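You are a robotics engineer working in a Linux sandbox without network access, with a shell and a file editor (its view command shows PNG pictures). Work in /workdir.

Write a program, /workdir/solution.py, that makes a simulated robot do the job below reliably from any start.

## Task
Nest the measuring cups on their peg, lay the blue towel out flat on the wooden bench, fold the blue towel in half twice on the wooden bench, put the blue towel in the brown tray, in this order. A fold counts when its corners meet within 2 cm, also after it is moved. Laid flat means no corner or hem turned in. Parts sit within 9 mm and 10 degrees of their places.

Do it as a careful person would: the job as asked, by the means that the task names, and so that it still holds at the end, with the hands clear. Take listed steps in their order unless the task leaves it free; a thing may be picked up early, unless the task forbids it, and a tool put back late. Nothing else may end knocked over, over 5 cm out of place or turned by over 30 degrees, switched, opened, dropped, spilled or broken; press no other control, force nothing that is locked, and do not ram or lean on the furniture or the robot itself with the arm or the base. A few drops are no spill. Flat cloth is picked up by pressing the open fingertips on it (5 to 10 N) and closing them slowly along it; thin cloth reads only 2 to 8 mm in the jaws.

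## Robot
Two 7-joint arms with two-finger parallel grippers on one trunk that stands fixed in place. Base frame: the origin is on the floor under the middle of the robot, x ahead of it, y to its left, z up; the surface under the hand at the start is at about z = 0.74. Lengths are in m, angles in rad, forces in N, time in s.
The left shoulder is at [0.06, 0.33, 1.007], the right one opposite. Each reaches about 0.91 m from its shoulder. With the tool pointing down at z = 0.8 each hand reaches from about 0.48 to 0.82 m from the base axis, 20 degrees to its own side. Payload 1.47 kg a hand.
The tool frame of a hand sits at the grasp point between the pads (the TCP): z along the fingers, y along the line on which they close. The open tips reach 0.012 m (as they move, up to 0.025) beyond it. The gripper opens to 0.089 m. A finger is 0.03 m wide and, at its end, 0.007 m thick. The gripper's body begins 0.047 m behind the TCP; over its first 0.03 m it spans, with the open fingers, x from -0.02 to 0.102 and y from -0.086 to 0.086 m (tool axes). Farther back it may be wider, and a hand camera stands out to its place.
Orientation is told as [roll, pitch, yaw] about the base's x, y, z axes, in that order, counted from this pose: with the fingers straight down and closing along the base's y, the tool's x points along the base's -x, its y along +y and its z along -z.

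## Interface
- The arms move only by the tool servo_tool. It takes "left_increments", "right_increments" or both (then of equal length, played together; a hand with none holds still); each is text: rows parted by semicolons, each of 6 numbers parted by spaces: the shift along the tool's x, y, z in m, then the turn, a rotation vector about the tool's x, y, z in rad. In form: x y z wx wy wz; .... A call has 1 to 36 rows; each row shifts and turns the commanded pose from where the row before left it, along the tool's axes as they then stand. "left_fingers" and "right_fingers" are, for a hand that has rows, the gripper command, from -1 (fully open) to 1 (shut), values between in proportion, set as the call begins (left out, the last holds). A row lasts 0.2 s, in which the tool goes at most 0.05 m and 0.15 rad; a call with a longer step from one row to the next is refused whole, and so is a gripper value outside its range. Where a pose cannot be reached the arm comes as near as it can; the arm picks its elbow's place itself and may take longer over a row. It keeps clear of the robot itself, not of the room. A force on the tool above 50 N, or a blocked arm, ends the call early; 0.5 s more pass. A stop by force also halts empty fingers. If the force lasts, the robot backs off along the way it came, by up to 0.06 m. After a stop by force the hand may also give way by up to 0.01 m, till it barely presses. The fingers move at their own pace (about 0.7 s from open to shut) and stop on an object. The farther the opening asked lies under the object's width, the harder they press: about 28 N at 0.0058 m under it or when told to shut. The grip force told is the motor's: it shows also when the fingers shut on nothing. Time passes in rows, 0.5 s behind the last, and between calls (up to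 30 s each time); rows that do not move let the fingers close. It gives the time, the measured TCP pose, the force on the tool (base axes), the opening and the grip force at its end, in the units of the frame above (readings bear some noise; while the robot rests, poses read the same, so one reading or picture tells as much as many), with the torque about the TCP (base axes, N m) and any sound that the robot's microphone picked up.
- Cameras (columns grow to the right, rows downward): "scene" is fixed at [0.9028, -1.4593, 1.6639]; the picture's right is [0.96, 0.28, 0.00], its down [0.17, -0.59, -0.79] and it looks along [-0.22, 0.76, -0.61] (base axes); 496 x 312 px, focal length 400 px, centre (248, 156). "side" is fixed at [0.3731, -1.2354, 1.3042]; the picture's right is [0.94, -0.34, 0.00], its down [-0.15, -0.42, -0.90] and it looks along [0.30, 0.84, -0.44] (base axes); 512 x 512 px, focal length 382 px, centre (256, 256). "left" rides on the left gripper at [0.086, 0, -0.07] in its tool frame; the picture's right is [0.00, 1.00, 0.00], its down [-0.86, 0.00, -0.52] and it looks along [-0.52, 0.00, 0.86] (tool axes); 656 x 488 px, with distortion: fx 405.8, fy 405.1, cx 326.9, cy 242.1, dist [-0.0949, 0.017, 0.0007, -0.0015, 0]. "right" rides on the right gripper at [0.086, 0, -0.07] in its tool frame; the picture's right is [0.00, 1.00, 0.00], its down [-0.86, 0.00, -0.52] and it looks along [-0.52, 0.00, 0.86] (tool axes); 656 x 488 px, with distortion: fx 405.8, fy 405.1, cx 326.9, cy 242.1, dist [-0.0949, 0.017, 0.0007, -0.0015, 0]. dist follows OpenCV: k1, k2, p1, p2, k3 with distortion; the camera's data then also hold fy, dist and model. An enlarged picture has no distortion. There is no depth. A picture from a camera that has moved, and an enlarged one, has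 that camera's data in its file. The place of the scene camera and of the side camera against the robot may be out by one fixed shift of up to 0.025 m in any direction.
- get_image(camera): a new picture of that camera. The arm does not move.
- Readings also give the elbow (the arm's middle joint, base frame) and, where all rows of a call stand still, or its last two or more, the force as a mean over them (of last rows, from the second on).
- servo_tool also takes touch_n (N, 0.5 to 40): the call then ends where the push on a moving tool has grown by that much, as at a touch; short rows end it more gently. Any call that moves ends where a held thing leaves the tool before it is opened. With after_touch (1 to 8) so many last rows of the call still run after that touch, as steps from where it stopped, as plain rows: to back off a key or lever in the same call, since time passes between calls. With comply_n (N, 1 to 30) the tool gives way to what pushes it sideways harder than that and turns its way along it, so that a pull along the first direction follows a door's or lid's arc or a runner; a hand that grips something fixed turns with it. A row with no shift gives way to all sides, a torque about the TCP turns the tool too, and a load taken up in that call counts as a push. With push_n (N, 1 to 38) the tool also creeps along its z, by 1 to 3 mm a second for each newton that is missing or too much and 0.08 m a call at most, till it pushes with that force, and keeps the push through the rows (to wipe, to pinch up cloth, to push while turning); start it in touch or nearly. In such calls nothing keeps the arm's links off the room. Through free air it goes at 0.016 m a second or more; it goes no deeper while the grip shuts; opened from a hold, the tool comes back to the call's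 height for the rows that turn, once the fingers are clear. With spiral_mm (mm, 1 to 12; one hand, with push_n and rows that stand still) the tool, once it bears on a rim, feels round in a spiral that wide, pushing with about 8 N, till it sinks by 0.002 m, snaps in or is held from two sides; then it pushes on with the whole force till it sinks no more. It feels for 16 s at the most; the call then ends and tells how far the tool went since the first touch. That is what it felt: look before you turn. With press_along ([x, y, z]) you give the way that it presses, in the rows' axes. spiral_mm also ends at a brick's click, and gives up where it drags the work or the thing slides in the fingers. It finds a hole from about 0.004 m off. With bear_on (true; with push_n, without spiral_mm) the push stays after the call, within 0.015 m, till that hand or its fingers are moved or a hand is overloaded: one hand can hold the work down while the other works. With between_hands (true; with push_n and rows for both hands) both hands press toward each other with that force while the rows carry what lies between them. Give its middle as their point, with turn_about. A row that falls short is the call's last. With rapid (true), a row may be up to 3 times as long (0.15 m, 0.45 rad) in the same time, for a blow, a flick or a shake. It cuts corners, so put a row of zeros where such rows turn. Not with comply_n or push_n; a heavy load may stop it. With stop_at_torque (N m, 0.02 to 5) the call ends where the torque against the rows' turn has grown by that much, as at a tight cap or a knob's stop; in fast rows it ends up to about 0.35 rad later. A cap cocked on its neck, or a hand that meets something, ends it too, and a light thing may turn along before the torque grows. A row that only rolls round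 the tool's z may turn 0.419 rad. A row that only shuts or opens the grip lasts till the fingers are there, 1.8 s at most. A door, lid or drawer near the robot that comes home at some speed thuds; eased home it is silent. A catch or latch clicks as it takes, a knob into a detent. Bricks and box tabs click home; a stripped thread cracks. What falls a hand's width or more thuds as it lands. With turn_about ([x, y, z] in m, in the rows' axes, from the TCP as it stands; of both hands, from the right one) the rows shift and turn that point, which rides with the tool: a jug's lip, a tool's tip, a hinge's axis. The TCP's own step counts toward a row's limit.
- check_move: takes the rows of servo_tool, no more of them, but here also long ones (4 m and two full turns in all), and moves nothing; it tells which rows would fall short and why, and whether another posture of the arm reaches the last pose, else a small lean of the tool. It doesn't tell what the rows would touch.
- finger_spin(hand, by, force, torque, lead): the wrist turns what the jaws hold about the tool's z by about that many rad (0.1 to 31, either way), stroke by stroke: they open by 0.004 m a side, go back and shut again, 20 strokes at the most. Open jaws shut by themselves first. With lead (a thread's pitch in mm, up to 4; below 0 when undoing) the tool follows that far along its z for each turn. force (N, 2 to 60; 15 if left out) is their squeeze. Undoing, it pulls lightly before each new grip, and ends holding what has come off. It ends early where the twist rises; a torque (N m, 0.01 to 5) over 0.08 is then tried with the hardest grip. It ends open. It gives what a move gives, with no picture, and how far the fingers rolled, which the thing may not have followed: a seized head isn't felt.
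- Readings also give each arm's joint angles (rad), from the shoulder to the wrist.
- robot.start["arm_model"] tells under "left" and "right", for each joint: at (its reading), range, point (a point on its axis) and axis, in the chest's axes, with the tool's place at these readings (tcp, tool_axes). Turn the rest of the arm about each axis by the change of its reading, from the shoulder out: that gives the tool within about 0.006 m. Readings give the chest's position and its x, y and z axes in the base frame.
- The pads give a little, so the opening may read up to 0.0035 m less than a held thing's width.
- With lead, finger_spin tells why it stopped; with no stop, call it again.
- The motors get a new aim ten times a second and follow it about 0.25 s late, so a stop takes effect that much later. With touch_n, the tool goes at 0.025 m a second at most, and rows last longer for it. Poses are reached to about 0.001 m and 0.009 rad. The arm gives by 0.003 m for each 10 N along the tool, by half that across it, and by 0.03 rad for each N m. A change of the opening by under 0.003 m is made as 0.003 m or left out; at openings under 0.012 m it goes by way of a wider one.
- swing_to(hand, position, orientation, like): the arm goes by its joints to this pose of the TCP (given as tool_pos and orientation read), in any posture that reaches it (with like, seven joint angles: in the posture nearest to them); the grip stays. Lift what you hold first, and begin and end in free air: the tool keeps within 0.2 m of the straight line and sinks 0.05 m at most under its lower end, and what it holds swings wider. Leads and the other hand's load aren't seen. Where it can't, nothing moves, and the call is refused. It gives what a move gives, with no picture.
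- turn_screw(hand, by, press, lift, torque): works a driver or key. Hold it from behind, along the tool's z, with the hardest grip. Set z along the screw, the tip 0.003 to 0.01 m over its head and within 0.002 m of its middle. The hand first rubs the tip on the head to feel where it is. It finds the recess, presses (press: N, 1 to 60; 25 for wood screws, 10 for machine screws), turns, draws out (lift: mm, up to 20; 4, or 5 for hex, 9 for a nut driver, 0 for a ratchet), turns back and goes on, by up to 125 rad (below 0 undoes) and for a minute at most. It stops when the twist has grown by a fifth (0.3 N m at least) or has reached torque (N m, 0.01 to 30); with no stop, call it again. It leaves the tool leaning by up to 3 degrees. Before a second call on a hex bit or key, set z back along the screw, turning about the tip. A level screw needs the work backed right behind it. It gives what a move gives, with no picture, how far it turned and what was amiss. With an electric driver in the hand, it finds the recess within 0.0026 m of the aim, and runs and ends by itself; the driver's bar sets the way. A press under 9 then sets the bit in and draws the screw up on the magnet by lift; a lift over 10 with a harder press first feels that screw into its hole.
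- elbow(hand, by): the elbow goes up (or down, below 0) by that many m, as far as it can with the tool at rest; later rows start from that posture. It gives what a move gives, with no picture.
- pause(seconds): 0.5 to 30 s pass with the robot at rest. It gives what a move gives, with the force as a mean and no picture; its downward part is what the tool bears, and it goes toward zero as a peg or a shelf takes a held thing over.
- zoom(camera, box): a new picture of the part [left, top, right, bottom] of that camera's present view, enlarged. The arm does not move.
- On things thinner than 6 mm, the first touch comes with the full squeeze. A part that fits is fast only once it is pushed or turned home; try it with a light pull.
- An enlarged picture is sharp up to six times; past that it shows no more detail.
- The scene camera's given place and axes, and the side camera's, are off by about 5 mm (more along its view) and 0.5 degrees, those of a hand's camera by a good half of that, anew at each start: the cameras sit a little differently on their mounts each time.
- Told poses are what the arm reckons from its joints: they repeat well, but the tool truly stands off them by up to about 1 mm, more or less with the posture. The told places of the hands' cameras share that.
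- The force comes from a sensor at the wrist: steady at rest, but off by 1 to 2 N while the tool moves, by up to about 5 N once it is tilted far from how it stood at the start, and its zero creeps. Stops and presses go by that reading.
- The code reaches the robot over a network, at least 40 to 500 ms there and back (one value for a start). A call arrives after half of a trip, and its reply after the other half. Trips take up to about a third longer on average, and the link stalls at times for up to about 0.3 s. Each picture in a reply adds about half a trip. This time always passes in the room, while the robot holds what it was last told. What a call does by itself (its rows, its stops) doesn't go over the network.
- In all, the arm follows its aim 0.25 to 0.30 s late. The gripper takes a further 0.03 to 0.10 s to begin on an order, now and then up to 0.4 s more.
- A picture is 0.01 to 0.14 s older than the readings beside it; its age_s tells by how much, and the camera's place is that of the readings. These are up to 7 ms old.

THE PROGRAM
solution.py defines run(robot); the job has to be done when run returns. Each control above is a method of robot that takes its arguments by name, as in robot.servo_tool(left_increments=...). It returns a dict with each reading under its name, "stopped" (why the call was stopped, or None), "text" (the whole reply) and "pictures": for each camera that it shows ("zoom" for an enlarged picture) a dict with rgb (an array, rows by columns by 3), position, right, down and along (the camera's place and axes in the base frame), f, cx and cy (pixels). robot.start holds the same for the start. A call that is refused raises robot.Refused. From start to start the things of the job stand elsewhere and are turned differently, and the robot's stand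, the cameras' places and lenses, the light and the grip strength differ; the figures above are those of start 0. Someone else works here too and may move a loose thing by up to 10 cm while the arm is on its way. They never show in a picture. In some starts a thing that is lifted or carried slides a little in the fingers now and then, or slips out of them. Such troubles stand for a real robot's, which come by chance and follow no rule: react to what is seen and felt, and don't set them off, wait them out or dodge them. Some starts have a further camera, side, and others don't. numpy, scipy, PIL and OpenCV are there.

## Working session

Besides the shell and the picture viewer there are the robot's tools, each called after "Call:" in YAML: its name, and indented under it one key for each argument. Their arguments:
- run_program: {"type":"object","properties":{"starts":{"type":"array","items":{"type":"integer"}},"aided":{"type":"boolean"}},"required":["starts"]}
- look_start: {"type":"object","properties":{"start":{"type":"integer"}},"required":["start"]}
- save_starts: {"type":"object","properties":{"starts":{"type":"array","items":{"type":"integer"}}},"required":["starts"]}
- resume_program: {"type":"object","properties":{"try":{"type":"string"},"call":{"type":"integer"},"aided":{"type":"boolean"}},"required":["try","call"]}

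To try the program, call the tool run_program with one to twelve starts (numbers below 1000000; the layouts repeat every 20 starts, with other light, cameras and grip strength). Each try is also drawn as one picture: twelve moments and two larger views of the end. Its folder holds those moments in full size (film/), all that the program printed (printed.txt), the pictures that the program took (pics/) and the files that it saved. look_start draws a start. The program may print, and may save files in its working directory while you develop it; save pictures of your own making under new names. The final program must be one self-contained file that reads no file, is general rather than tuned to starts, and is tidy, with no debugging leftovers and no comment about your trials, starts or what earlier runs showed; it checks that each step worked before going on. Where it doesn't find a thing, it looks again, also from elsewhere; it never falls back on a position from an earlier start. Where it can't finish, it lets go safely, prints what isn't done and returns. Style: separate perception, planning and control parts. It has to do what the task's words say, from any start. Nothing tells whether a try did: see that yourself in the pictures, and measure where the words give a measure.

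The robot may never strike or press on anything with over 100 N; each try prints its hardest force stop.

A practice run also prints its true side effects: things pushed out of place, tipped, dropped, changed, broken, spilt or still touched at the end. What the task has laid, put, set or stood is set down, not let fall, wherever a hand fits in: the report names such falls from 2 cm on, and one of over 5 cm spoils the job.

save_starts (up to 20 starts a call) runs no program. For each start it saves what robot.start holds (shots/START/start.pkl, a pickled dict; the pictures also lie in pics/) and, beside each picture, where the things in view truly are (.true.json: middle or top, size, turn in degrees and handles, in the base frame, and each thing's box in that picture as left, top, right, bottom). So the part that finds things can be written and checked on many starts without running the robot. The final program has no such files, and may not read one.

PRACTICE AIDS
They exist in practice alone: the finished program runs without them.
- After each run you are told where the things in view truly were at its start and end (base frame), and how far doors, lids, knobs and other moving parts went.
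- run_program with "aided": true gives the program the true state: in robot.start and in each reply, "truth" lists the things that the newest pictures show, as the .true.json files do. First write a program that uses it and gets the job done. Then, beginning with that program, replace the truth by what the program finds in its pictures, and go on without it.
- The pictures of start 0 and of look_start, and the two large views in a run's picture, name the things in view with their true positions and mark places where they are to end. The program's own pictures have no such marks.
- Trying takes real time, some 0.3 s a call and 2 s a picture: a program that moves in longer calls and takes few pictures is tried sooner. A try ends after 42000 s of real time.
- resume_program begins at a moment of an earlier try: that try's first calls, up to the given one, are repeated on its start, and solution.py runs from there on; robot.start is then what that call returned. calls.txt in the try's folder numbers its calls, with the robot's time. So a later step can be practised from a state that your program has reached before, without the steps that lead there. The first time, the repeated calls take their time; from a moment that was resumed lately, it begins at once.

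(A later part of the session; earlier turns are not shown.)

Call:
run_program:
  starts: [1,5,6,12]
  aided: true

```text
start 1: the program crashed; ended at 630 s after 295 calls; force stops 0; side effects: none; picture: runs/030_start1/film.png
truly, at the start (base frame, m): teal measuring cup middle [0.376, 0.245, 0.784], turned -93.0 degrees; yellow measuring cup middle [0.342, 0.414, 0.774], turned -36.0 degrees; pink measuring cup middle [0.528, 0.246, 0.772], turned -163.0 degrees; orange measuring cup middle [0.742, 0.291, 0.76], turned 142.0 degrees; white measuring cup middle [0.556, 0.413, 0.772], turned -145.0 degrees; blue towel middle [0.448, -0.02, 0.759], its own corners [[0.518, -0.128, 0.741], [0.47, 0.037, 0.741], [0.515, 0.026, 0.761], [0.332, -0.106, 0.742]], 29% lying open; wooden bench top [0.665, -0.06, 0.74], turned -90.0 degrees; linen tray top [0.459, -0.418, 0.746], turned -103.0 degrees; cup board middle [0.476, 0.299, 0.746], turned -93.0 degrees
truly, at the end (base frame, m): teal measuring cup middle [0.376, 0.245, 0.784], turned -93.0 degrees; yellow measuring cup middle [0.342, 0.414, 0.774], turned -36.0 degrees; pink measuring cup middle [0.528, 0.246, 0.772], turned -163.0 degrees; orange measuring cup middle [0.742, 0.291, 0.76], turned 142.0 degrees; white measuring cup middle [0.556, 0.413, 0.772], turned -145.0 degrees; blue towel middle [0.423, -0.03, 0.749], its own corners [[0.45, 0.102, 0.741], [0.514, 0.066, 0.741], [0.534, 0.059, 0.756], [0.396, -0.056, 0.741]], 31% lying open; wooden bench top [0.665, -0.06, 0.74], turned -90.0 degrees; linen tray top [0.459, -0.418, 0.746], turned -103.0 degrees; brown tray middle [0.459, -0.418, 0.757], turned -103.0 degrees; cup board middle [0.476, 0.299, 0.746], turned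 -93.0 degrees
Traceback (most recent call last):
  File "solution.py", line 2223, in run
    towel = hands.look(step(q), 0.45); fold_errors(r, tag); q = Quad(towel)
                                                                ~~~~^^^^^^^
  File "solution.py", line 835, in __init__
    middle, size, angle = cv2.minAreaRect(towel.outline.astype(np.float32))
                                          ^^^^^^^^^^^^^
AttributeError: 'TowelMap' object has no attribute 'outline'

start 5: the program ran to its end; ended at 797 s after 395 calls; force stops 0; side effects: none; picture: runs/030_start5/film.png
truly, at the start (base frame, m): teal measuring cup middle [0.367, 0.225, 0.784], turned -28.0 degrees; yellow measuring cup middle [0.42, 0.469, 0.772], turned 180.0 degrees; pink measuring cup middle [0.514, 0.297, 0.772], turned 175.0 degrees; orange measuring cup middle [0.704, 0.246, 0.757], turned 71.0 degrees; white measuring cup middle [0.582, 0.455, 0.772], turned 111.0 degrees; blue towel middle [0.445, -0.039, 0.761], its own corners [[0.532, -0.132, 0.741], [0.459, 0.016, 0.741], [0.516, 0.082, 0.755], [0.341, -0.14, 0.741]], 29% lying open; wooden bench top [0.615, -0.06, 0.74], turned -90.0 degrees; linen tray top [0.395, -0.432, 0.746], turned -91.0 degrees; cup board middle [0.468, 0.34, 0.746], turned -95.0 degrees
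truly, at the end (base frame, m): teal measuring cup middle [0.367, 0.225, 0.784], turned -28.0 degrees; yellow measuring cup middle [0.42, 0.469, 0.772], turned 180.0 degrees; pink measuring cup middle [0.514, 0.297, 0.772], turned 175.0 degrees; orange measuring cup middle [0.704, 0.246, 0.757], turned 71.0 degrees; white measuring cup middle [0.582, 0.455, 0.772], turned 111.0 degrees; blue towel middle [0.397, -0.432, 0.752], its own corners [[0.51, -0.36, 0.754], [0.513, -0.372, 0.756], [0.503, -0.361, 0.781], [0.496, -0.366, 0.756]], 26% lying open; wooden bench top [0.615, -0.06, 0.74], turned -90.0 degrees; linen tray top [0.395, -0.432, 0.746], turned -91.0 degrees; brown tray middle [0.395, -0.432, 0.757], turned -91.0 degrees; cup board middle [0.468, 0.34, 0.746], turned -95.0 degrees

start 6: the program ran to its end; ended at 667 s after 280 calls; force stops 0; side effects: none; picture: runs/030_start6/film.png
truly, at the start (base frame, m): teal measuring cup middle [0.335, 0.226, 0.784], turned -100.0 degrees; yellow measuring cup middle [0.357, 0.465, 0.764], turned 147.0 degrees; pink measuring cup middle [0.498, 0.286, 0.772], turned -178.0 degrees; orange measuring cup middle [0.682, 0.187, 0.757], turned 66.0 degrees; white measuring cup middle [0.595, 0.387, 0.772], turned -168.0 degrees; blue towel middle [0.435, -0.12, 0.762], its own corners [[0.552, -0.184, 0.741], [0.424, -0.073, 0.741], [0.46, -0.072, 0.774], [0.405, -0.251, 0.742]], 26% lying open; wooden bench top [0.615, -0.06, 0.74], turned -90.0 degrees; linen tray top [0.428, -0.435, 0.746], turned -88.0 degrees; cup board middle [0.447, 0.323, 0.746], turned -88.0 degrees
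truly, at the end (base frame, m): teal measuring cup middle [0.335, 0.226, 0.784], turned -100.0 degrees; yellow measuring cup middle [0.357, 0.465, 0.764], turned 147.0 degrees; pink measuring cup middle [0.498, 0.286, 0.772], turned -178.0 degrees; orange measuring cup middle [0.721, 0.047, 0.76], turned 2.0 degrees; white measuring cup middle [0.595, 0.387, 0.772], turned -168.0 degrees; blue towel middle [0.659, -0.07, 0.756], its own corners [[0.498, -0.144, 0.75], [0.68, 0.152, 0.766], [0.7, -0.032, 0.774], [0.649, -0.272, 0.754]], 35% lying open; wooden bench top [0.615, -0.06, 0.74], turned -90.0 degrees; linen tray top [0.428, -0.435, 0.746], turned -88.0 degrees; cup board middle [0.447, 0.323, 0.746], turned -88.0 degrees

start 12: the program ran to its end; ended at 667 s after 307 calls; force stops 0; side effects: none; picture: runs/030_start12/film.png
truly, at the start (base frame, m): teal measuring cup middle [0.353, 0.239, 0.784], turned -90.0 degrees; yellow measuring cup middle [0.31, 0.407, 0.772], turned -144.0 degrees; pink measuring cup middle [0.5, 0.259, 0.772], turned 180.0 degrees; orange measuring cup middle [0.694, 0.174, 0.76], turned 103.0 degrees; white measuring cup middle [0.497, 0.416, 0.772], turned -168.0 degrees; blue towel middle [0.445, -0.128, 0.759], its own corners [[0.539, -0.214, 0.741], [0.456, -0.071, 0.741], [0.518, -0.058, 0.756], [0.326, -0.212, 0.741]], 30% lying open; wooden bench top [0.615, -0.11, 0.74], turned -90.0 degrees; linen tray top [0.419, -0.491, 0.746], turned -83.0 degrees; cup board middle [0.45, 0.297, 0.746], turned -90.0 degrees
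truly, at the end (base frame, m): teal measuring cup middle [0.353, 0.239, 0.784], turned -90.0 degrees; yellow measuring cup middle [0.31, 0.407, 0.772], turned -144.0 degrees; pink measuring cup middle [0.5, 0.259, 0.772], turned 180.0 degrees; orange measuring cup middle [0.694, 0.175, 0.76], turned 101.0 degrees; white measuring cup middle [0.497, 0.416, 0.772], turned -168.0 degrees; blue towel middle [0.618, -0.115, 0.746], its own corners [[0.683, -0.343, 0.778], [0.623, 0.034, 0.743], [0.57, 0.148, 0.741], [0.478, -0.258, 0.741]], 58% lying open; wooden bench top [0.615, -0.11, 0.74], turned -90.0 degrees; linen tray top [0.419, -0.491, 0.746], turned -83.0 degrees; cup board middle [0.45, 0.297, 0.746], turned -90.0 degrees
```

```bash
cd /workdir; for s in 5 1; do echo == $s; grep -vE "^#" runs/030_start$s/log.txt | sed 's/np.float64//g' | cut -c1-330; done
```

```text
== 5
SCENE edge 0.216 lane -0.089 [ 0.525 -0.089] 0.0
LOOK 1 call 13 t=20 held {} area 0.292 open 0.29 [] [[0.532, -0.132, 0.741], [0.459, 0.016, 0.741], [0.516, 0.082, 0.755], [0.341, -0.14, 0.741]]
ACTION single (0.0, 'left', 1, 'None gap0 true#2 err [0. 6.] z0.755')
  PINCH {'left': 0.002}
LOOK 2 call 24 t=40 held {'left': None} area 0.211 open 0.11 [] [[0.458, -0.177, 0.741], [0.391, -0.128, 0.873], [0.375, -0.145, 1.199], [0.419, -0.268, 0.795]]
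ACTION tip None
LOOK 3 call 29 t=50 held {} area 0.144 open 0.14 [] [[0.458, -0.177, 0.741], [0.416, -0.125, 0.75], [0.442, -0.115, 0.744], [0.397, -0.274, 0.742]]
ACTION single (0.0, 'left', 1, 'None gap0 true#0 err [2. 3.] z0.741')
  PINCH {'left': 0.002}
LOOK 4 call 40 t=76 held {'left': None} area 0.364 open 0.27 [('0.77', 'white gap14 true#0 err [-65. -10.] z0.741')] [[0.433, -0.081, 0.741], [0.6, -0.033, 0.742], [0.692, 0.081, 0.951], [0.623, -0.097, 0.741]]
ACTION tip (0.77, 'right', 1, 'white gap14 true#0 err [-65. -10.] z0.741')
  PINCH {'right': 0.0032}
  SPAN 0.478 of 0.53 [ 0.1 -2.5 -0.5] [ 0.   2.9 -0.4]
   TOWEL open 0.14 top 1.228 [[0.365, -0.347, 1.193], [0.331, -0.067, 0.96], [0.334, 0.153, 1.181], [0.354, -0.205, 1.017]] {}
LOOK 5 call 54 t=108 held {'right': 'white'} area 0.442 open 0.49 [('0.98', 'blue gap6 true#1 err [-5. -5.] z0.749')] [[0.698, -0.354, 0.758], [0.455, -0.073, 0.749], [0.735, 0.098, 0.749], [0.522, -0.226, 0.741]]
ACTION neighbour None
LOOK 6 call 58 t=114 held {} area 0.501 open 0.5 [('0.94', 'blue gap4 true#1 err [-3.  0.] z0.749')] [[0.7, -0.353, 0.741], [0.455, -0.073, 0.749], [0.735, 0.098, 0.749], [0.522, -0.226, 0.741]]
ACTION single (0.94, 'right', 1, 'blue gap4 true#1 err [-3.  0.] z0.749')
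  PINCH {'right': 0.0029}
LOOK 7 call 69 t=143 held {'right': 'blue'} area 0.469 open 0.39 [] [[0.481, -0.147, 0.745], [0.7, -0.29, 0.973], [0.602, -0.252, 0.743], [0.401, -0.14, 0.741]]
ACTION neighbour None
ACTION tip (0.0, 'left', 1, 'None gap0 true#3 err [-1. -2.] z0.741')
  PINCH {'left': 0.002}
  SPAN 0.528 of 0.53 [-0.1 -2.8 -0.3] [-0.1  3.2 -0.4]
   TOWEL open 0.28 top 1.232 [[0.394, -0.062, 1.068], [0.34, -0.383, 1.222], [0.429, -0.2, 0.984], [0.339, 0.144, 1.213]] {}
LOOK 8 call 83 t=177 held {'right': 'blue'} area 0.338 open 0.36 [('0.99', 'white gap4 true#2 err [-33. -21.] z0.741')] [[0.596, -0.085, 0.741], [0.681, -0.38, 0.799], [0.535, -0.158, 0.741], [0.643, 0.04, 0.741]]
ACTION neighbour None
LOOK 9 call 87 t=184 held {} area 0.366 open 0.36 [('0.99', 'white gap4 true#2 err [-31. -17.] z0.741')] [[0.596, -0.085, 0.741], [0.643, -0.374, 0.771], [0.535, -0.158, 0.741], [0.643, 0.04, 0.741]]
ACTION single (0.99, 'left', 1, 'white gap4 true#2 err [-31. -17.] z0.741')
  PINCH {'left': 0.002}
LOOK 10 call 98 t=212 held {'left': 'white'} area 0.290 open 0.22 [] [[0.471, -0.127, 0.747], [0.64, -0.125, 0.741], [0.676, -0.003, 0.952], [0.519, 0.002, 0.75]]
ACTION neighbour None
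ACTION tip (0.0, 'right', 1, 'None gap0 true#0 err [ 17. -37.] z0.747')
  PINCH {'right': 0.0023}
  SPAN 0.399 of 0.53 [ 0.  -2.6 -0.3] [-0.3  2.9  0. ]
   TOWEL open 0.19 top 1.231 [[0.339, -0.271, 1.201], [0.363, -0.183, 1.074], [0.321, 0.041, 1.208], [0.324, -0.176, 0.982]] {}
LOOK 11 call 112 t=239 held {'left': 'white'} area 0.399 open 0.43 [('0.99', 'white gap10 true#3 err [-8.  3.] z0.741')] [[0.641, -0.328, 0.75], [0.599, -0.158, 0.745], [0.663, 0.037, 0.781], [0.47, -0.184, 0.741]]
ACTION neighbour None
LOOK 12 call 116 t=245 held {} area 0.441 open 0.44 [('0.99', 'white gap9 true#3 err [-7.  2.] z0.741')] [[0.641, -0.328, 0.75], [0.599, -0.158, 0.745], [0.671, 0.04, 0.773], [0.47, -0.184, 0.741]]
ACTION single (0.99, 'left', 1, 'white gap9 true#3 err [-7.  2.] z0.741')
  PINCH {'left': 0.002}
LOOK 13 call 127 t=271 held {'left': 'white'} area 0.372 open 0.28 [] [[0.61, -0.156, 0.748], [0.461, -0.198, 0.741], [0.481, 0.009, 0.743], [0.7, 0.026, 0.963]]
ACTION neighbour None
ACTION tip (0.0, 'right', 1, 'None gap0 true#1 err [-37.  -4.] z0.741')
  PINCH {'right': 0.0029}
  SPAN 0.466 of 0.53 [-0.4 -1.3 -0.2] [-0.4  1.4  0.2]
   TOWEL open 0.2 top 1.234 [[0.299, -0.079, 0.968], [0.324, -0.361, 1.205], [0.375, -0.221, 0.974], [0.341, 0.109, 1.213]] {}
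LOOK 14 call 141 t=297 held {'left': 'white'} area 0.509 open 0.53 [('0.99', 'white gap4 true#0 err [-3. -1.] z0.741'), ('0.78', 'blue gap9 true#2 err [ -2. -11.] z0.747')] [[0.443, -0.084, 0.741], [0.681, -0.359, 0.741], [0.484, -0.219, 0.747], [0.679, 0.105, 0.789]]
ACTION neighbour (0.99, 'right', 1, 'white gap4 true#0 err [-3. -1.] z0.741')
  PINCH {'right': 0.0023}
  SPREAD faces [(1.0), (1.0)] {'slant': 0.7853981633974483, 'depth': 0.04, 'inset': 0.018, 'height': 0.03, 'lead': 0.0, 'slack': 0.002}
  SPAN 0.304 of 0.331 [-0.3 -2.  -0.6] [-0.3  2.1  0.1]
   TOWEL open 0.1 top 1.244 [[0.55, -0.24, 1.232], [0.542, -0.274, 0.827], [0.533, 0.051, 0.813], [0.547, 0.062, 1.235]] {}
LOOK 15 call 159 t=327 held {} area 0.994 open 0.97 [('0.98', 'blue gap3 true#2 err [0. 3.] z0.741'), ('0.97', 'blue gap3 true#1 err [ 3. -2.] z0.746'), ('0.98', 'white gap5 true#3 err [-2.  7.] z0.741'), ('0.97', 'white gap8 true#0 err [-0. -8.] z0.741')] [[0.293, -0.258, 0.741], [0.742, -0.263, 0.746], [0.738, 0.068, 0.741], [
  QUAD sides [0.454 0.33  0.453 0.333] gaps [4. 5. 5. 7.] len [454 454 452 454 454 452 454 454 454 454] wid [330 334 332 330 330 330 332 330 330 334]
RESULT {'slant': 0.7853981633974483, 'depth': 0.04, 'inset': 0.018, 'height': 0.03, 'lead': 0.0, 'slack': 0.002} ([(1.0), (1.0)], array([1., 0.])) flat True look 15
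ACTION pair [('left', 1, 'any gap4 true#2 err [ 6. -3.] z0.741'), ('right', 1, 'any gap7 true#1 err [ 6. -5.] z0.746')]
  PINCH {'left': 0.0, 'right': 0.002}
LOOK 16 call 168 t=345 held {} area 0.998 open 0.98 [('0.99', 'blue gap5 true#2 err [3. 4.] z0.741'), ('0.99', 'white gap7 true#0 err [ 1. -7.] z0.741'), ('0.97', 'white gap5 true#3 err [-0.  6.] z0.741'), ('0.86', 'blue gap7 true#1 err [13.  2.] z0.754')] [[0.306, -0.263, 0.741], [0.754, -0.271, 0.754], [0.751, 0.057, 0.741], [
  QUAD sides [0.45  0.329 0.454 0.34 ] gaps [5. 5. 5. 6.] len [452 450 452 452 452 452 452 452 454 452] wid [338 338 336 334 336 332 334 330 332 332]
ACTION single (0.99, 'left', 1, 'blue gap5 true#2 err [3. 4.] z0.741')
  PINCH {'left': 0.0023}
LOOK 17 call 179 t=370 held {'left': 'blue'} area 0.343 open 0.32 [('0.86', 'white gap11 true#0 err [-12.   7.] z0.741')] [[0.363, -0.137, 0.741], [0.668, -0.024, 0.741], [0.701, 0.014, 0.962], [0.595, -0.036, 0.741]]
ACTION neighbour None
ACTION tip (0.86, 'right', 1, 'white gap11 true#0 err [-12.   7.] z0.741')
  PINCH {'right': 0.0096}
  SPAN 0.462 of 0.53 [-0.1 -2.6 -0.1] [-0.6  3.3  0.3]
   TOWEL open 0.13 top 1.234 [[0.341, -0.338, 1.217], [0.373, -0.052, 0.991], [0.341, 0.096, 1.211], [0.341, -0.183, 0.989]] {}
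LOOK 18 call 193 t=396 held {'left': 'blue'} area 0.481 open 0.52 [('0.99', 'blue gap8 true#1 err [-6.  1.] z0.744'), ('0.99', 'white gap13 true#3 err [-13.   5.] z0.741')] [[0.738, -0.363, 0.741], [0.484, -0.041, 0.744], [0.681, 0.093, 0.787], [0.486, -0.176, 0.741]]
ACTION neighbour (0.99, 'right', 1, 'blue gap8 true#1 err [-6.  1.] z0.744')
  PINCH {'right': 0.0029}
  SPREAD faces [(-1.0), (1.0)] {'slant': 1.5707963267948966, 'depth': 0.035, 'inset': 0.018, 'height': 0.025, 'lead': 0.0, 'slack': 0.002}
  SPAN 0.268 of 0.331 [-0.2 -1.5 -0.7] [-0.6  2.3  0.4]
   TOWEL open 0.11 top 1.265 [[0.376, -0.207, 0.84], [0.36, -0.223, 1.256], [0.374, 0.045, 1.244], [0.445, 0.007, 0.902]] {}
LOOK 19 call 212 t=429 held {} area 0.682 open 0.66 [('0.99', 'white gap4 true#0 err [-1. -2.] z0.741'), ('0.94', 'white gap23 true#3 err [-88.  26.] z0.741')] [[0.335, -0.173, 0.741], [0.761, -0.227, 0.755], [0.704, 0.042, 0.747], [0.506, 0.03, 0.741]]
RESULT {'slant': 1.5707963267948966, 'depth': 0.035, 'inset': 0.018, 'height': 0.025, 'lead': 0.0, 'slack': 0.002} ([(-1.0), (1.0)], array([-1., -0.])) flat False look 19
ACTION pair [('left', 1, 'white gap23 true#3 err [-88.  26.] z0.741'), ('right', 1, 'white gap4 true#0 err [-1. -2.] z0.741')]
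  PINCH {'left': 0.0023, 'right': 0.0029}
  SPREAD faces [(1.0), (1.0)] {'slant': 0.7853981633974483, 'depth': 0.04, 'inset': 0.018, 'height': 0.03, 'lead': 0.0, 'slack': 0.002}
  SPAN 0.234 of 0.331 [-0.4 -5.7 -0.7] [0.1 6.2 0.3]
   TOWEL open 0.11 top 1.249 [[0.547, -0.205, 1.241], [0.529, -0.088, 0.816], [0.603, 0.134, 0.883], [0.558, 0.046, 1.157]] {}
LOOK 20 call 232 t=468 held {} area 0.805 open 0.79 [('0.94', 'white gap1 true#0 err [1. 4.] z0.744'), ('0.97', 'blue gap19 true#1 err [ 18. -12.] z0.756'), ('0.74', 'blue gap17 true#2 err [19. 11.] z0.741')] [[0.285, -0.193, 0.744], [0.72, -0.13, 0.756], [0.685, 0.148, 0.741], [0.379, 0.042, 0.741]]
RESULT {'slant': 0.7853981633974483, 'depth': 0.04, 'inset': 0.018, 'height': 0.03, 'lead': 0.0, 'slack': 0.002} ([(1.0), (1.0)], array([1., 0.])) flat False look 20
ACTION single (0.94, 'left', -1, 'white gap1 true#0 err [1. 4.] z0.744')
  PINCH {'left': 0.002}
LOOK 21 call 243 t=499 held {'left': 'white'} area 0.363 open 0.32 [] [[0.699, 0.022, 0.977], [0.466, -0.066, 0.742], [0.377, -0.208, 0.748], [0.556, -0.088, 0.764]]
ACTION neighbour None
ACTION tip (0.0, 'right', 1, 'None gap0 true#2 err [1. 0.] z0.748')
  PINCH {'right': 0.0023}
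  SPAN 0.481 of 0.53 [-0.1 -2.2 -0.1] [-0.7  3.2  0.1]
   TOWEL open 0.14 top 1.227 [[0.34, 0.112, 1.227], [0.326, -0.193, 0.991], [0.34, -0.356, 1.214], [0.356, -0.063, 0.98]] {}
LOOK 22 call 257 t=525 held {'left': 'white'} area 0.482 open 0.53 [('0.99', 'white gap11 true#3 err [-13.  -3.] z0.752'), ('0.99', 'blue gap22 true#1 err [-19.  -1.] z0.762')] [[0.68, 0.108, 0.802], [0.487, -0.185, 0.762], [0.717, -0.38, 0.745], [0.474, -0.054, 0.752]]
ACTION neighbour (0.99, 'right', 1, 'white gap11 true#3 err [-13.  -3.] z0.752')
  PINCH {'right': 0.0023}
  SPREAD faces [(-1.0), (1.0)] {'slant': 0.7853981633974483, 'depth': 0.04, 'inset': 0.018, 'height': 0.03, 'lead': 0.0, 'slack': 0.002}
  SPAN 0.283 of 0.331 [ 0.8 -2.9 -2.1] [-0.7  2.7  0.1]
   TOWEL open 0.12 top 1.251 [[0.348, 0.064, 1.243], [0.364, -0.134, 0.94], [0.372, -0.191, 0.828], [0.362, -0.228, 1.245]] {}
LOOK 23 call 276 t=554 held {} area 0.173 open 0.17 [] [[0.391, 0.002, 0.741], [0.418, -0.114, 0.768], [0.353, -0.18, 0.741], [0.43, -0.242, 0.741]]
RESULT {'slant': 0.7853981633974483, 'depth': 0.04, 'inset': 0.018, 'height': 0.03, 'lead': 0.0, 'slack': 0.002} ([(-1.0), (1.0)], array([-1., -0.])) flat False look 23
ACTION single (0.0, 'right', 1, 'None gap0 true#0 err [-17.  18.] z0.741')
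  PINCH {'right': 0.002}
LOOK 24 call 287 t=577 held {'right': None} area 0.279 open 0.25 [] [[0.696, -0.282, 0.964], [0.546, -0.173, 0.741], [0.369, -0.073, 0.741], [0.625, -0.273, 0.744]]
ACTION tip (0.0, 'left', 1, 'None gap0 true#2 err [-1.  1.] z0.741')
  PINCH {'left': 0.0}
LOOK 25 call 298 t=598 held {} area 0.363 open 0.38 [] [[0.816, -0.252, 0.744], [0.535, -0.162, 0.741], [0.359, -0.069, 0.741], [0.618, -0.27, 0.741]]
ACTION single (0.0, 'left', 1, 'None gap0 true#2 err [23. 21.] z0.741')
  PINCH {'left': 0.0035}
LOOK 26 call 309 t=624 held {'left': None} area 0.367 open 0.28 [('0.73', 'white gap4 true#0 err [-1.  9.] z0.743')] [[0.401, -0.241, 0.743], [0.647, 0.013, 0.741], [0.701, 0.056, 0.962], [0.582, -0.086, 0.741]]
ACTION tip (0.73, 'right', 1, 'white gap4 true#0 err [-1.  9.] z0.743')
  PINCH {'right': 0.002}
  SPAN 0.52 of 0.53 [-0.4 -2.2 -0.1] [-0.6  3.4  0.3]
   TOWEL open 0.14 top 1.229 [[0.34, -0.387, 1.213], [0.346, -0.042, 0.993], [0.341, 0.166, 1.213], [0.312, -0.169, 1.012]] {}
LOOK 27 call 323 t=650 held {'right': 'white'} area 0.460 open 0.53 [('0.99', 'blue gap17 true#1 err [-15.  -4.] z0.747'), ('0.97', 'white gap22 true#3 err [-21.   3.] z0.761')] [[0.681, -0.381, 0.791], [0.486, -0.061, 0.747], [0.702, 0.128, 0.756], [0.493, -0.188, 0.761]]
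ACTION neighbour (0.97, 'left', 1, 'white gap22 true#3 err [-21.   3.] z0.761')
  PINCH {'left': 0.0023}
  SPREAD faces [(1.0), (1.0)] {'slant': 0.7853981633974483, 'depth': 0.04, 'inset': 0.018, 'height': 0.03, 'lead': 0.0, 'slack': 0.002}
  SPAN 0.284 of 0.331 [-0.2 -1.5 -0.4] [-0.5  2.6  0.5]
   TOWEL open 0.11 top 1.263 [[0.556, -0.237, 1.236], [0.562, -0.208, 0.816], [0.612, 0.106, 0.826], [0.55, 0.063, 1.263]] {}
LOOK 28 call 341 t=686 held {} area 0.986 open 0.97 [('0.98', 'blue gap1 true#2 err [1. 0.] z0.747'), ('0.97', 'white gap5 true#0 err [-0. -4.] z0.742'), ('0.98', 'white gap11 true#3 err [-16.  14.] z0.767'), ('0.98', 'blue gap14 true#1 err [ 11. -14.] z0.755')] [[0.299, -0.25, 0.742], [0.74, -0.22, 0.755], [0.744, 0.099, 0.747]
  QUAD sides [0.453 0.332 0.453 0.329] gaps [ 2.  8.  5. 12.] len [451 455 453 453 453 453 451 453 455 452] wid [332 330 330 330 330 330 330 330 330 336]
ACTION fold [ 0.477 -0.087] [-0.955 -0.296]
  PINCH {'left': 0.0032, 'right': 0.0023}
  clear [0.053 0.053 0.053 0.053 0.053] [[(0.25), (0.23), (0.47), (0.62), (0.65)], [(0.6), (0.6), (0.61), (0.79), (0.9)]]
   TOWEL open 0.1 top 0.988 [[0.714, -0.192, 0.764], [0.729, -0.169, 0.771], [0.621, 0.136, 0.766], [0.607, 0.106, 0.775]] {}
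   TOWEL open 0.5 top 0.773 [[0.637, -0.214, 0.742], [0.626, -0.197, 0.758], [0.537, 0.114, 0.741], [0.531, 0.079, 0.741]] {}
LOOK 29 call 360 t=726 held {} area 0.516 open 0.51  [[0.637, -0.214, 0.742], [0.627, -0.197, 0.757], [0.538, 0.114, 0.742], [0.531, 0.079, 0.741]]
  QUAD sides [0.233 0.331 0.229 0.347] gaps [ 6.  1.  0. 11.] len [232 233 232 232 230 231 230 230 229 225] wid [343 347 343 342 339 337 338 335 334 335]
ERR fold1 pairs [ 10. -17. -15.] [ -7. -35.  -1.] max4 343 flat4 343 top 0.757 [[54, -159, 1], [44, -143, 16], [-45, 168, 1], [-52, 134, 0]]
ACTION fold [ 0.449 -0.041] [ 0.42  -0.908]
  PINCH {'left': 0.0055, 'right': 0.0023}
  clear [0.033 0.033 0.033 0.033 0.029] [[(0.37), (0.38), (0.41), (0.51), (0.71)], [(0.52), (0.54), (0.65), (0.67), (0.67)]]
   TOWEL open 0.09 top 0.934 [[0.479, 0.163, 0.766], [0.487, 0.147, 0.791], [0.472, 0.178, 0.769], [0.467, 0.155, 0.776]] {}
   TOWEL open 0.25 top 0.777 [[0.522, 0.083, 0.741], [0.528, 0.044, 0.741], [0.514, 0.083, 0.773], [0.511, 0.075, 0.753]] {}
LOOK 30 call 380 t=770 held {} area 0.268 open 0.26  [[0.522, 0.083, 0.741], [0.528, 0.044, 0.741], [0.515, 0.083, 0.773], [0.511, 0.075, 0.753]]
  QUAD sides [0.232 0.176 0.227 0.18 ] gaps [4. 7. 8. 6.] len [229 231 231 233 234 230 231 226 226 228] wid [177 180 177 177 178 176 178 178 176 174]
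ERR fold2 pairs [-6. 39.  0.] [ -4.  -8. -20.] max4 52 flat4 41 top 0.773 [[3, 12, 0], [9, -27, 0], [-4, 12, 32], [-8, 4, 12]]
ACTION carry [ 0.484 -0.105] [ 0.366 -0.931]
  PINCH 0.0035
   TOWEL open 0.25 top 0.782 [[0.51, -0.36, 0.754], [0.513, -0.372, 0.756], [0.503, -0.361, 0.781], [0.496, -0.366, 0.756]] {}
LOOK 31 call 395 t=797 held {} area 0.274 open 0.26  [[0.51, -0.36, 0.754], [0.513, -0.372, 0.756], [0.503, -0.361, 0.781], [0.496, -0.366, 0.756]]
  QUAD sides [0.243 0.174 0.227 0.18 ] gaps [ 7.  4. 13.  3.] len [238 240 240 238 238 234 232 232 231 226] wid [175 179 176 178 178 176 178 176 174 174]
ERR tray pairs [-3. 12. -2.] [ -7.  -5. -25.] max4 29 flat4 18 top 0.781 [[4, 5, 13], [7, -7, 15], [-3, 4, 40], [-10, -1, 15]]
== 1
SCENE edge 0.264 lane -0.058 [ 0.525 -0.058] 0.0
LOOK 1 call 13 t=21 held {} area 0.290 open 0.29 [] [[0.518, -0.128, 0.741], [0.47, 0.037, 0.741], [0.515, 0.026, 0.761], [0.332, -0.106, 0.742]]
ACTION single (0.0, 'right', 1, 'None gap0 true#3 err [ 4. -4.] z0.742')
  PINCH {'right': 0.003}
LOOK 2 call 24 t=46 held {'right': None} area 0.350 open 0.25 [('0.72', 'blue gap1 true#1 err [-6. -6.] z0.741')] [[0.631, -0.143, 0.75], [0.497, -0.008, 0.741], [0.547, -0.214, 0.741], [0.7, -0.256, 0.971]]
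ACTION tip (0.0, 'left', 1, 'None gap0 true#1 err [-23. -22.] z0.741')
  PINCH {'left': 0.0019}
  SPAN 0.491 of 0.53 [ 0.3 -2.3 -0.2] [ 0.1  2.3 -0.4]
   TOWEL open 0.18 top 1.23 [[0.298, -0.213, 0.94], [0.341, 0.177, 1.121], [0.298, 0.012, 1.09], [0.34, -0.331, 1.221]] {}
LOOK 3 call 38 t=88 held {'left': None} area 0.563 open 0.58 [('0.99', 'white gap3 true#0 err [ 2. -6.] z0.745')] [[0.423, -0.219, 0.745], [0.637, 0.142, 0.741], [0.562, 0.024, 0.742], [0.659, -0.276, 0.765]]
ACTION neighbour None
LOOK 4 call 42 t=95 held {} area 0.638 open 0.62 [('0.98', 'white gap1 true#0 err [ 2. -5.] z0.745'), ('0.93', 'white gap24 true#3 err [ 29. -62.] z0.759')] [[0.423, -0.219, 0.745], [0.637, 0.143, 0.741], [0.564, 0.027, 0.742], [0.655, -0.274, 0.759]]
ACTION pair [('left', 1, 'white gap1 true#0 err [ 2. -5.] z0.745'), ('right', -1, 'white gap24 true#3 err [ 29. -62.] z0.759')]
  PINCH {'left': 0.0019, 'right': 0.0027}
  SPREAD faces [(1.0), (1.0)] {'slant': 0.7853981633974483, 'depth': 0.04, 'inset': 0.018, 'height': 0.03, 'lead': 0.0, 'slack': 0.002}
  SPAN 0.25 of 0.331 [ 0.5 -3.2  0.1] [-0.1  2.9 -0.5]
   TOWEL open 0.1 top 1.249 [[0.544, 0.067, 1.246], [0.545, 0.058, 0.838], [0.561, -0.046, 0.876], [0.553, -0.163, 1.232]] {}
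LOOK 5 call 62 t=139 held {} area 0.801 open 0.79 [('0.98', 'white gap8 true#0 err [0. 3.] z0.747'), ('0.88', 'white gap18 true#3 err [-24. -47.] z0.761')] [[0.304, 0.094, 0.747], [0.716, 0.033, 0.741], [0.712, -0.083, 0.742], [0.317, -0.153, 0.761]]
RESULT {'slant': 0.7853981633974483, 'depth': 0.04, 'inset': 0.018, 'height': 0.03, 'lead': 0.0, 'slack': 0.002} ([(1.0), (1.0)], array([1., 0.])) flat False look 5
ACTION single (0.98, 'left', 1, 'white gap8 true#0 err [0. 3.] z0.747')
  PINCH {'left': 0.0019}
LOOK 6 call 73 t=166 held {'left': 'white'} area 0.367 open 0.27 [] [[0.698, 0.067, 0.99], [0.498, 0.086, 0.763], [0.401, -0.134, 0.741], [0.749, 0.006, 0.749]]
ACTION neighbour None
ACTION tip (0.0, 'right', 1, 'None gap0 true#2 err [-27.   8.] z0.741')
  PINCH {'right': 0.003}
  SPAN 0.527 of 0.53 [ 0.2 -2.3 -0.3] [-0.1  2.5 -0.2]
   TOWEL open 0.14 top 1.239 [[0.34, 0.178, 1.239], [0.322, -0.158, 1.03], [0.34, -0.371, 1.222], [0.324, 0.005, 0.981]] {}
LOOK 7 call 87 t=198 held {'left': 'white'} area 0.400 open 0.45 [('0.99', 'white gap9 true#3 err [-6. -7.] z0.751'), ('0.98', 'blue gap15 true#1 err [-10.  -3.] z0.762')] [[0.68, 0.174, 0.813], [0.529, -0.146, 0.762], [0.682, -0.324, 0.741], [0.467, 0.019, 0.751]]
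ACTION neighbour (0.99, 'right', 1, 'white gap9 true#3 err [-6. -7.] z0.751')
  PINCH {'right': 0.0023}
  SPREAD faces [(1.0), (1.0)] {'slant': 0.7853981633974483, 'depth': 0.04, 'inset': 0.018, 'height': 0.03, 'lead': 0.0, 'slack': 0.002}
  SPAN 0.284 of 0.331 [ 0.3 -2.1  0.4] [-0.3  2.  -0.4]
   TOWEL open 0.11 top 1.261 [[0.546, 0.087, 1.261], [0.528, 0.06, 0.963], [0.552, -0.136, 0.837], [0.543, -0.196, 1.246]] {}
LOOK 8 call 105 t=231 held {} area 0.612 open 0.6 [('0.84', 'blue gap4 true#2 err [ 5. -1.] z0.741')] [[0.344, 0.093, 0.744], [0.586, 0.051, 0.741], [0.719, -0.136, 0.741], [0.285, -0.207, 0.746]]
RESULT {'slant': 0.7853981633974483, 'depth': 0.04, 'inset': 0.018, 'height': 0.03, 'lead': 0.0, 'slack': 0.002} ([(1.0), (1.0)], array([1., 0.])) flat False look 8
ACTION single (0.84, 'right', 1, 'blue gap4 true#2 err [ 5. -1.] z0.741')
  PINCH {'right': 0.0019}
LOOK 9 call 116 t=258 held {'right': 'blue'} area 0.357 open 0.28 [] [[0.344, -0.066, 0.747], [0.676, -0.206, 0.747], [0.702, -0.258, 0.963], [0.503, -0.139, 0.741]]
ACTION neighbour None
ACTION tip (0.0, 'left', 1, 'None gap0 true#0 err [-2. -2.] z0.747')
  PINCH {'left': 0.0019}
  SPAN 0.53 of 0.53 [ 0.  -0.4 -0.2] [ 0.   0.4 -0.4]
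   TOWEL open 0.18 top 1.227 [[0.339, 0.182, 1.227], [0.322, -0.177, 0.987], [0.34, -0.352, 1.212], [0.341, 0.0, 0.966]] {}
LOOK 10 call 130 t=298 held {'right': 'blue'} area 0.524 open 0.57 [('0.99', 'white gap15 true#3 err [-16.  -5.] z0.751'), ('0.99', 'blue gap15 true#1 err [-21.  -2.] z0.762')] [[0.711, 0.176, 0.745], [0.474, -0.178, 0.762], [0.682, -0.348, 0.79], [0.447, 0.001, 0.751]]
ACTION neighbour (0.99, 'left', 1, 'blue gap15 true#1 err [-21.  -2.] z0.762')
  PINCH {'left': 0.0027}
  SPREAD faces [(-1.0), (1.0)] {'slant': 0.7853981633974483, 'depth': 0.04, 'inset': 0.018, 'height': 0.03, 'lead': 0.0, 'slack': 0.002}
  SPAN 0.27 of 0.331 [ 0.1 -1.4 -0.3] [ 0.   1.  -0.1]
   TOWEL open 0.12 top 1.255 [[0.345, 0.092, 0.822], [0.361, 0.076, 1.255], [0.361, -0.193, 1.234], [0.367, -0.189, 0.877]] {}
LOOK 11 call 148 t=329 held {} area 0.675 open 0.66 [('0.99', 'white gap16 true#3 err [  1. -20.] z0.749'), ('0.75', 'white gap9 true#0 err [-5.  1.] z0.749')] [[0.324, 0.08, 0.749], [0.762, 0.082, 0.741], [0.77, -0.194, 0.756], [0.451, -0.186, 0.749]]
RESULT {'slant': 0.7853981633974483, 'depth': 0.04, 'inset': 0.018, 'height': 0.03, 'lead': 0.0, 'slack': 0.002} ([(-1.0), (1.0)], array([-1., -0.])) flat False look 11
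ACTION pair [('left', 1, 'white gap9 true#0 err [-5.  1.] z0.749'), ('right', -1, 'white gap16 true#3 err [  1. -20.] z0.749')]
  PINCH {'left': 0.0019, 'right': 0.0023}
  SPREAD faces [(1.0), (1.0)] {'slant': 0.7853981633974483, 'depth': 0.04, 'inset': 0.018, 'height': 0.03, 'lead': 0.0, 'slack': 0.002}
  SPAN 0.291 of 0.331 [ 0.4 -1.9  0.5] [-0.2  2.1 -0.1]
   TOWEL open 0.11 top 1.258 [[0.545, 0.09, 1.258], [0.551, 0.082, 0.833], [0.577, -0.229, 0.832], [0.545, -0.2, 1.246]] {}
LOOK 12 call 166 t=363 held {} area 0.998 open 0.98 [('0.97', 'white gap3 true#0 err [3. 0.] z0.750'), ('0.95', 'blue gap5 true#2 err [ 8. -6.] z0.741'), ('0.97', 'white gap14 true#3 err [ -5. -20.] z0.749')] [[0.295, 0.105, 0.75], [0.73, 0.077, 0.741], [0.745, -0.228, 0.741], [0.3, -0.212, 0.749]]
  QUAD sides [0.454 0.335 0.454 0.334] gaps [24.  3. 11.  6.] len [450 454 454 454 454 452 454 454 456 456] wid [332 336 334 332 334 333 336 334 334 338]
RESULT {'slant': 0.7853981633974483, 'depth': 0.04, 'inset': 0.018, 'height': 0.03, 'lead': 0.0, 'slack': 0.002} ([(1.0), (1.0)], array([1., 0.])) flat False look 12
ACTION pair [('left', 1, 'any gap3 true#0 err [ 2. -0.] z0.750'), ('right', 1, 'any gap11 true#3 err [ -3. -18.] z0.749')]
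  PINCH {'left': 0.0, 'right': 0.0023}
LOOK 13 call 175 t=380 held {} area 1.002 open 0.99 [('0.99', 'white gap7 true#0 err [-2.  0.] z0.745'), ('0.95', 'blue gap5 true#2 err [ 8. -5.] z0.741'), ('0.98', 'white gap12 true#3 err [ -6. -15.] z0.749')] [[0.291, 0.101, 0.745], [0.731, 0.08, 0.741], [0.737, -0.233, 0.741], [0.291, -0.216, 0.749]]
  QUAD sides [0.452 0.335 0.455 0.337] gaps [20.  6. 10.  6.] len [450 454 454 454 454 452 452 450 454 458] wid [334 338 336 334 336 336 338 336 336 336]
ACTION single (0.99, 'left', 1, 'white gap7 true#0 err [-2.  0.] z0.745')
  PINCH {'left': 0.0019}
LOOK 14 call 186 t=407 held {'left': 'white'} area 0.438 open 0.35 [] [[0.7, 0.065, 0.969], [0.461, -0.031, 0.768], [0.426, -0.178, 0.748], [0.57, -0.044, 0.751]]
ACTION neighbour None
ACTION tip (0.0, 'right', 1, 'None gap0 true#2 err [  6. -18.] z0.748')
  PINCH {'right': 0.0019}
  SPAN 0.507 of 0.53 [ 0.3 -1.8  0.1] [-0.1  1.9 -0.4]
   TOWEL open 0.12 top 1.237 [[0.341, 0.167, 1.218], [0.305, -0.174, 0.988], [0.34, -0.314, 1.236], [0.321, -0.055, 0.998]] {}
LOOK 15 call 202 t=443 held {'left': 'white'} area 0.513 open 0.58 [('0.98', 'blue gap20 true#1 err [-23.  -4.] z0.761'), ('0.74', 'white gap14 true#3 err [-12.  -5.] z0.750')] [[0.681, 0.163, 0.794], [0.472, -0.154, 0.761], [0.695, -0.352, 0.76], [0.478, -0.043, 0.75]]
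ACTION neighbour (0.74, 'right', 1, 'white gap14 true#3 err [-12.  -5.] z0.750')
  PINCH {'right': 0.0023}
  SPREAD faces [(1.0), (1.0)] {'slant': 0.7853981633974483, 'depth': 0.03, 'inset': 0.018, 'height': 0.015, 'lead': 0.0, 'slack': 0.002}
  SPAN 0.299 of 0.331 [ 0.8 -1.8  0.9] [ 0.2  2.4 -0.4]
   TOWEL open 0.11 top 1.251 [[0.549, 0.093, 1.246], [0.55, 0.039, 0.821], [0.6, -0.266, 0.838], [0.547, -0.207, 1.25]] {}
LOOK 16 call 220 t=476 held {} area 0.977 open 0.96 [('0.96', 'white gap2 true#0 err [ 2. -2.] z0.745'), ('0.97', 'blue gap6 true#2 err [  3. -11.] z0.741'), ('0.97', 'white gap15 true#3 err [ -6. -21.] z0.750'), ('0.95', 'blue gap16 true#1 err [ 6. 13.] z0.741')] [[0.298, 0.103, 0.745], [0.739, 0.064, 0.741], [0.735, -0.247, 0.
  QUAD sides [0.451 0.332 0.446 0.327] gaps [16.  3. 12.  2.] len [448 451 449 447 449 449 447 447 449 445] wid [331 332 328 330 330 328 330 332 332 336]
RESULT {'slant': 0.7853981633974483, 'depth': 0.03, 'inset': 0.018, 'height': 0.015, 'lead': 0.0, 'slack': 0.002} ([(1.0), (1.0)], array([1., 0.])) flat False look 16
ACTION pair [('left', 1, 'any gap16 true#1 err [12.  9.] z0.741'), ('right', 1, 'any gap2 true#2 err [ 4. -7.] z0.741')]
  PINCH {'left': 0.0023, 'right': 0.0023}
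  SPREAD faces [(-1.0), (-1.0)] {'slant': 1.5707963267948966, 'depth': 0.035, 'inset': 0.018, 'height': 0.025, 'lead': 0.0, 'slack': 0.002}
  SPAN 0.274 of 0.331 [ 0.2 -1.7  0.4] [ 0.1  2.1 -0.6]
   TOWEL open 0.15 top 1.261 [[0.362, 0.104, 0.844], [0.377, 0.078, 1.245], [0.367, -0.197, 1.243], [0.315, -0.208, 0.857]] {}
LOOK 17 call 238 t=508 held {} area 0.988 open 0.97 [('0.99', 'white gap5 true#0 err [-0. -1.] z0.744'), ('0.97', 'blue gap9 true#2 err [  5. -13.] z0.741'), ('0.99', 'white gap15 true#3 err [ -8. -19.] z0.750'), ('0.98', 'blue gap15 true#1 err [10. 13.] z0.741')] [[0.311, 0.115, 0.744], [0.757, 0.094, 0.741], [0.759, -0.211, 0.
  QUAD sides [0.453 0.337 0.45  0.327] gaps [14.  6. 13.  6.] len [454 452 452 450 452 450 450 450 452 450] wid [330 330 328 328 330 330 334 334 336 340]
RESULT {'slant': 1.5707963267948966, 'depth': 0.035, 'inset': 0.018, 'height': 0.025, 'lead': 0.0, 'slack': 0.002} ([(-1.0), (-1.0)], array([-1., -0.])) flat False look 17
ACTION pressdrag
LOOK 18 call 245 t=524 held {} area 1.009 open 0.99 [('0.98', 'blue gap8 true#2 err [  7. -11.] z0.741'), ('0.94', 'white gap5 true#0 err [-0. -1.] z0.744'), ('0.98', 'blue gap11 true#1 err [8. 5.] z0.741'), ('0.96', 'white gap11 true#3 err [ -8. -18.] z0.752')] [[0.269, 0.115, 0.744], [0.717, 0.101, 0.741], [0.718, -0.215, 0.74
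  QUAD sides [0.458 0.335 0.458 0.333] gaps [10.  8. 10.  8.] len [456 458 458 456 458 458 458 458 458 460] wid [334 336 332 334 334 332 334 334 336 338]
RESULT drag flat True look 18
ACTION fold [ 0.476 -0.067] [-0.98  -0.199]
  PINCH {'left': 0.0023, 'right': 0.003}
  clear [0.056 0.056 0.056 0.056 0.056] [[(0.3), (0.29), (0.5), (0.67), (0.71)], [(0.55), (0.55), (0.54), (0.81), (0.91)]]
   TOWEL open 0.09 top 0.989 [[0.63, 0.139, 0.763], [0.645, 0.13, 0.773], [0.703, -0.18, 0.764], [0.687, -0.176, 0.769]] {}
   TOWEL open 0.49 top 0.774 [[0.552, 0.126, 0.741], [0.556, 0.114, 0.742], [0.621, -0.197, 0.756], [0.61, -0.195, 0.749]] {}
LOOK 19 call 264 t=566 held {} area 0.519 open 0.51  [[0.552, 0.126, 0.741], [0.557, 0.114, 0.742], [0.621, -0.197, 0.756], [0.611, -0.195, 0.749]]
  QUAD sides [0.232 0.333 0.232 0.345] gaps [11.  3.  2.  7.] len [232 232 232 233 230 230 231 232 232 234] wid [343 343 343 341 337 337 337 335 334 337]
ERR fold1 pairs [-5. 12. -1.] [-10.   2.  -7.] max4 331 flat4 330 top 0.763 [[-33, 164, 0], [-28, 152, 1], [36, -159, 15], [26, -157, 8]]
ACTION fold [ 0.459 -0.041] [ 0.42  -0.908]
  PINCH {'left': 0.0023, 'right': 0.0027}
  clear [0.033 0.033 0.033 0.033 0.03 ] [[(0.37), (0.37), (0.4), (0.6), (0.84)], [(0.5), (0.53), (0.63), (0.65), (0.65)]]
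   TOWEL open 0.16 top 0.931 [[0.451, 0.139, 0.741], [0.478, 0.17, 0.778], [0.493, 0.138, 0.77], [0.362, -0.004, 0.745]] {}
   TOWEL open 0.3 top 0.776 [[0.451, 0.101, 0.741], [0.517, 0.063, 0.741], [0.537, 0.052, 0.754], [0.396, -0.056, 0.741]] {}
LOOK 20 call 284 t=611 held {} area 0.319 open 0.32  [[0.451, 0.101, 0.741], [0.517, 0.063, 0.741], [0.537, 0.053, 0.755], [0.396, -0.056, 0.741]]
  QUAD sides [0.205 0.158 0.278 0.226] gaps [18.  1. 22. 32.] len [223 261 282 274 265 258 253 247 242 236] wid [208 221 220 217 211 199 190 184 174 171]
ERR fold2 pairs [-66.  38.   0.] [-141. -109.  -14.] max4 179 flat4 178 top 0.783 [[-24, 61, 0], [42, 23, 0], [62, 13, 14], [-79, -96, 0]]
ACTION carry [ 0.495 -0.107] [ 0.316 -0.949]
  PINCH 0.0019
LOOK 21 call 295 t=630 held {} area 0.000 open 0.31  [[0.45, 0.102, 0.741], [0.514, 0.066, 0.741], [0.534, 0.059, 0.756], [0.396, -0.056, 0.741]]
ERR tray pairs [-64.  36.   0.] [-138. -115.  -15.] max4 180 flat4 180 top 0.782 [[-24, 59, 0], [40, 23, 0], [60, 16, 15], [-78, -99, 0]]
```

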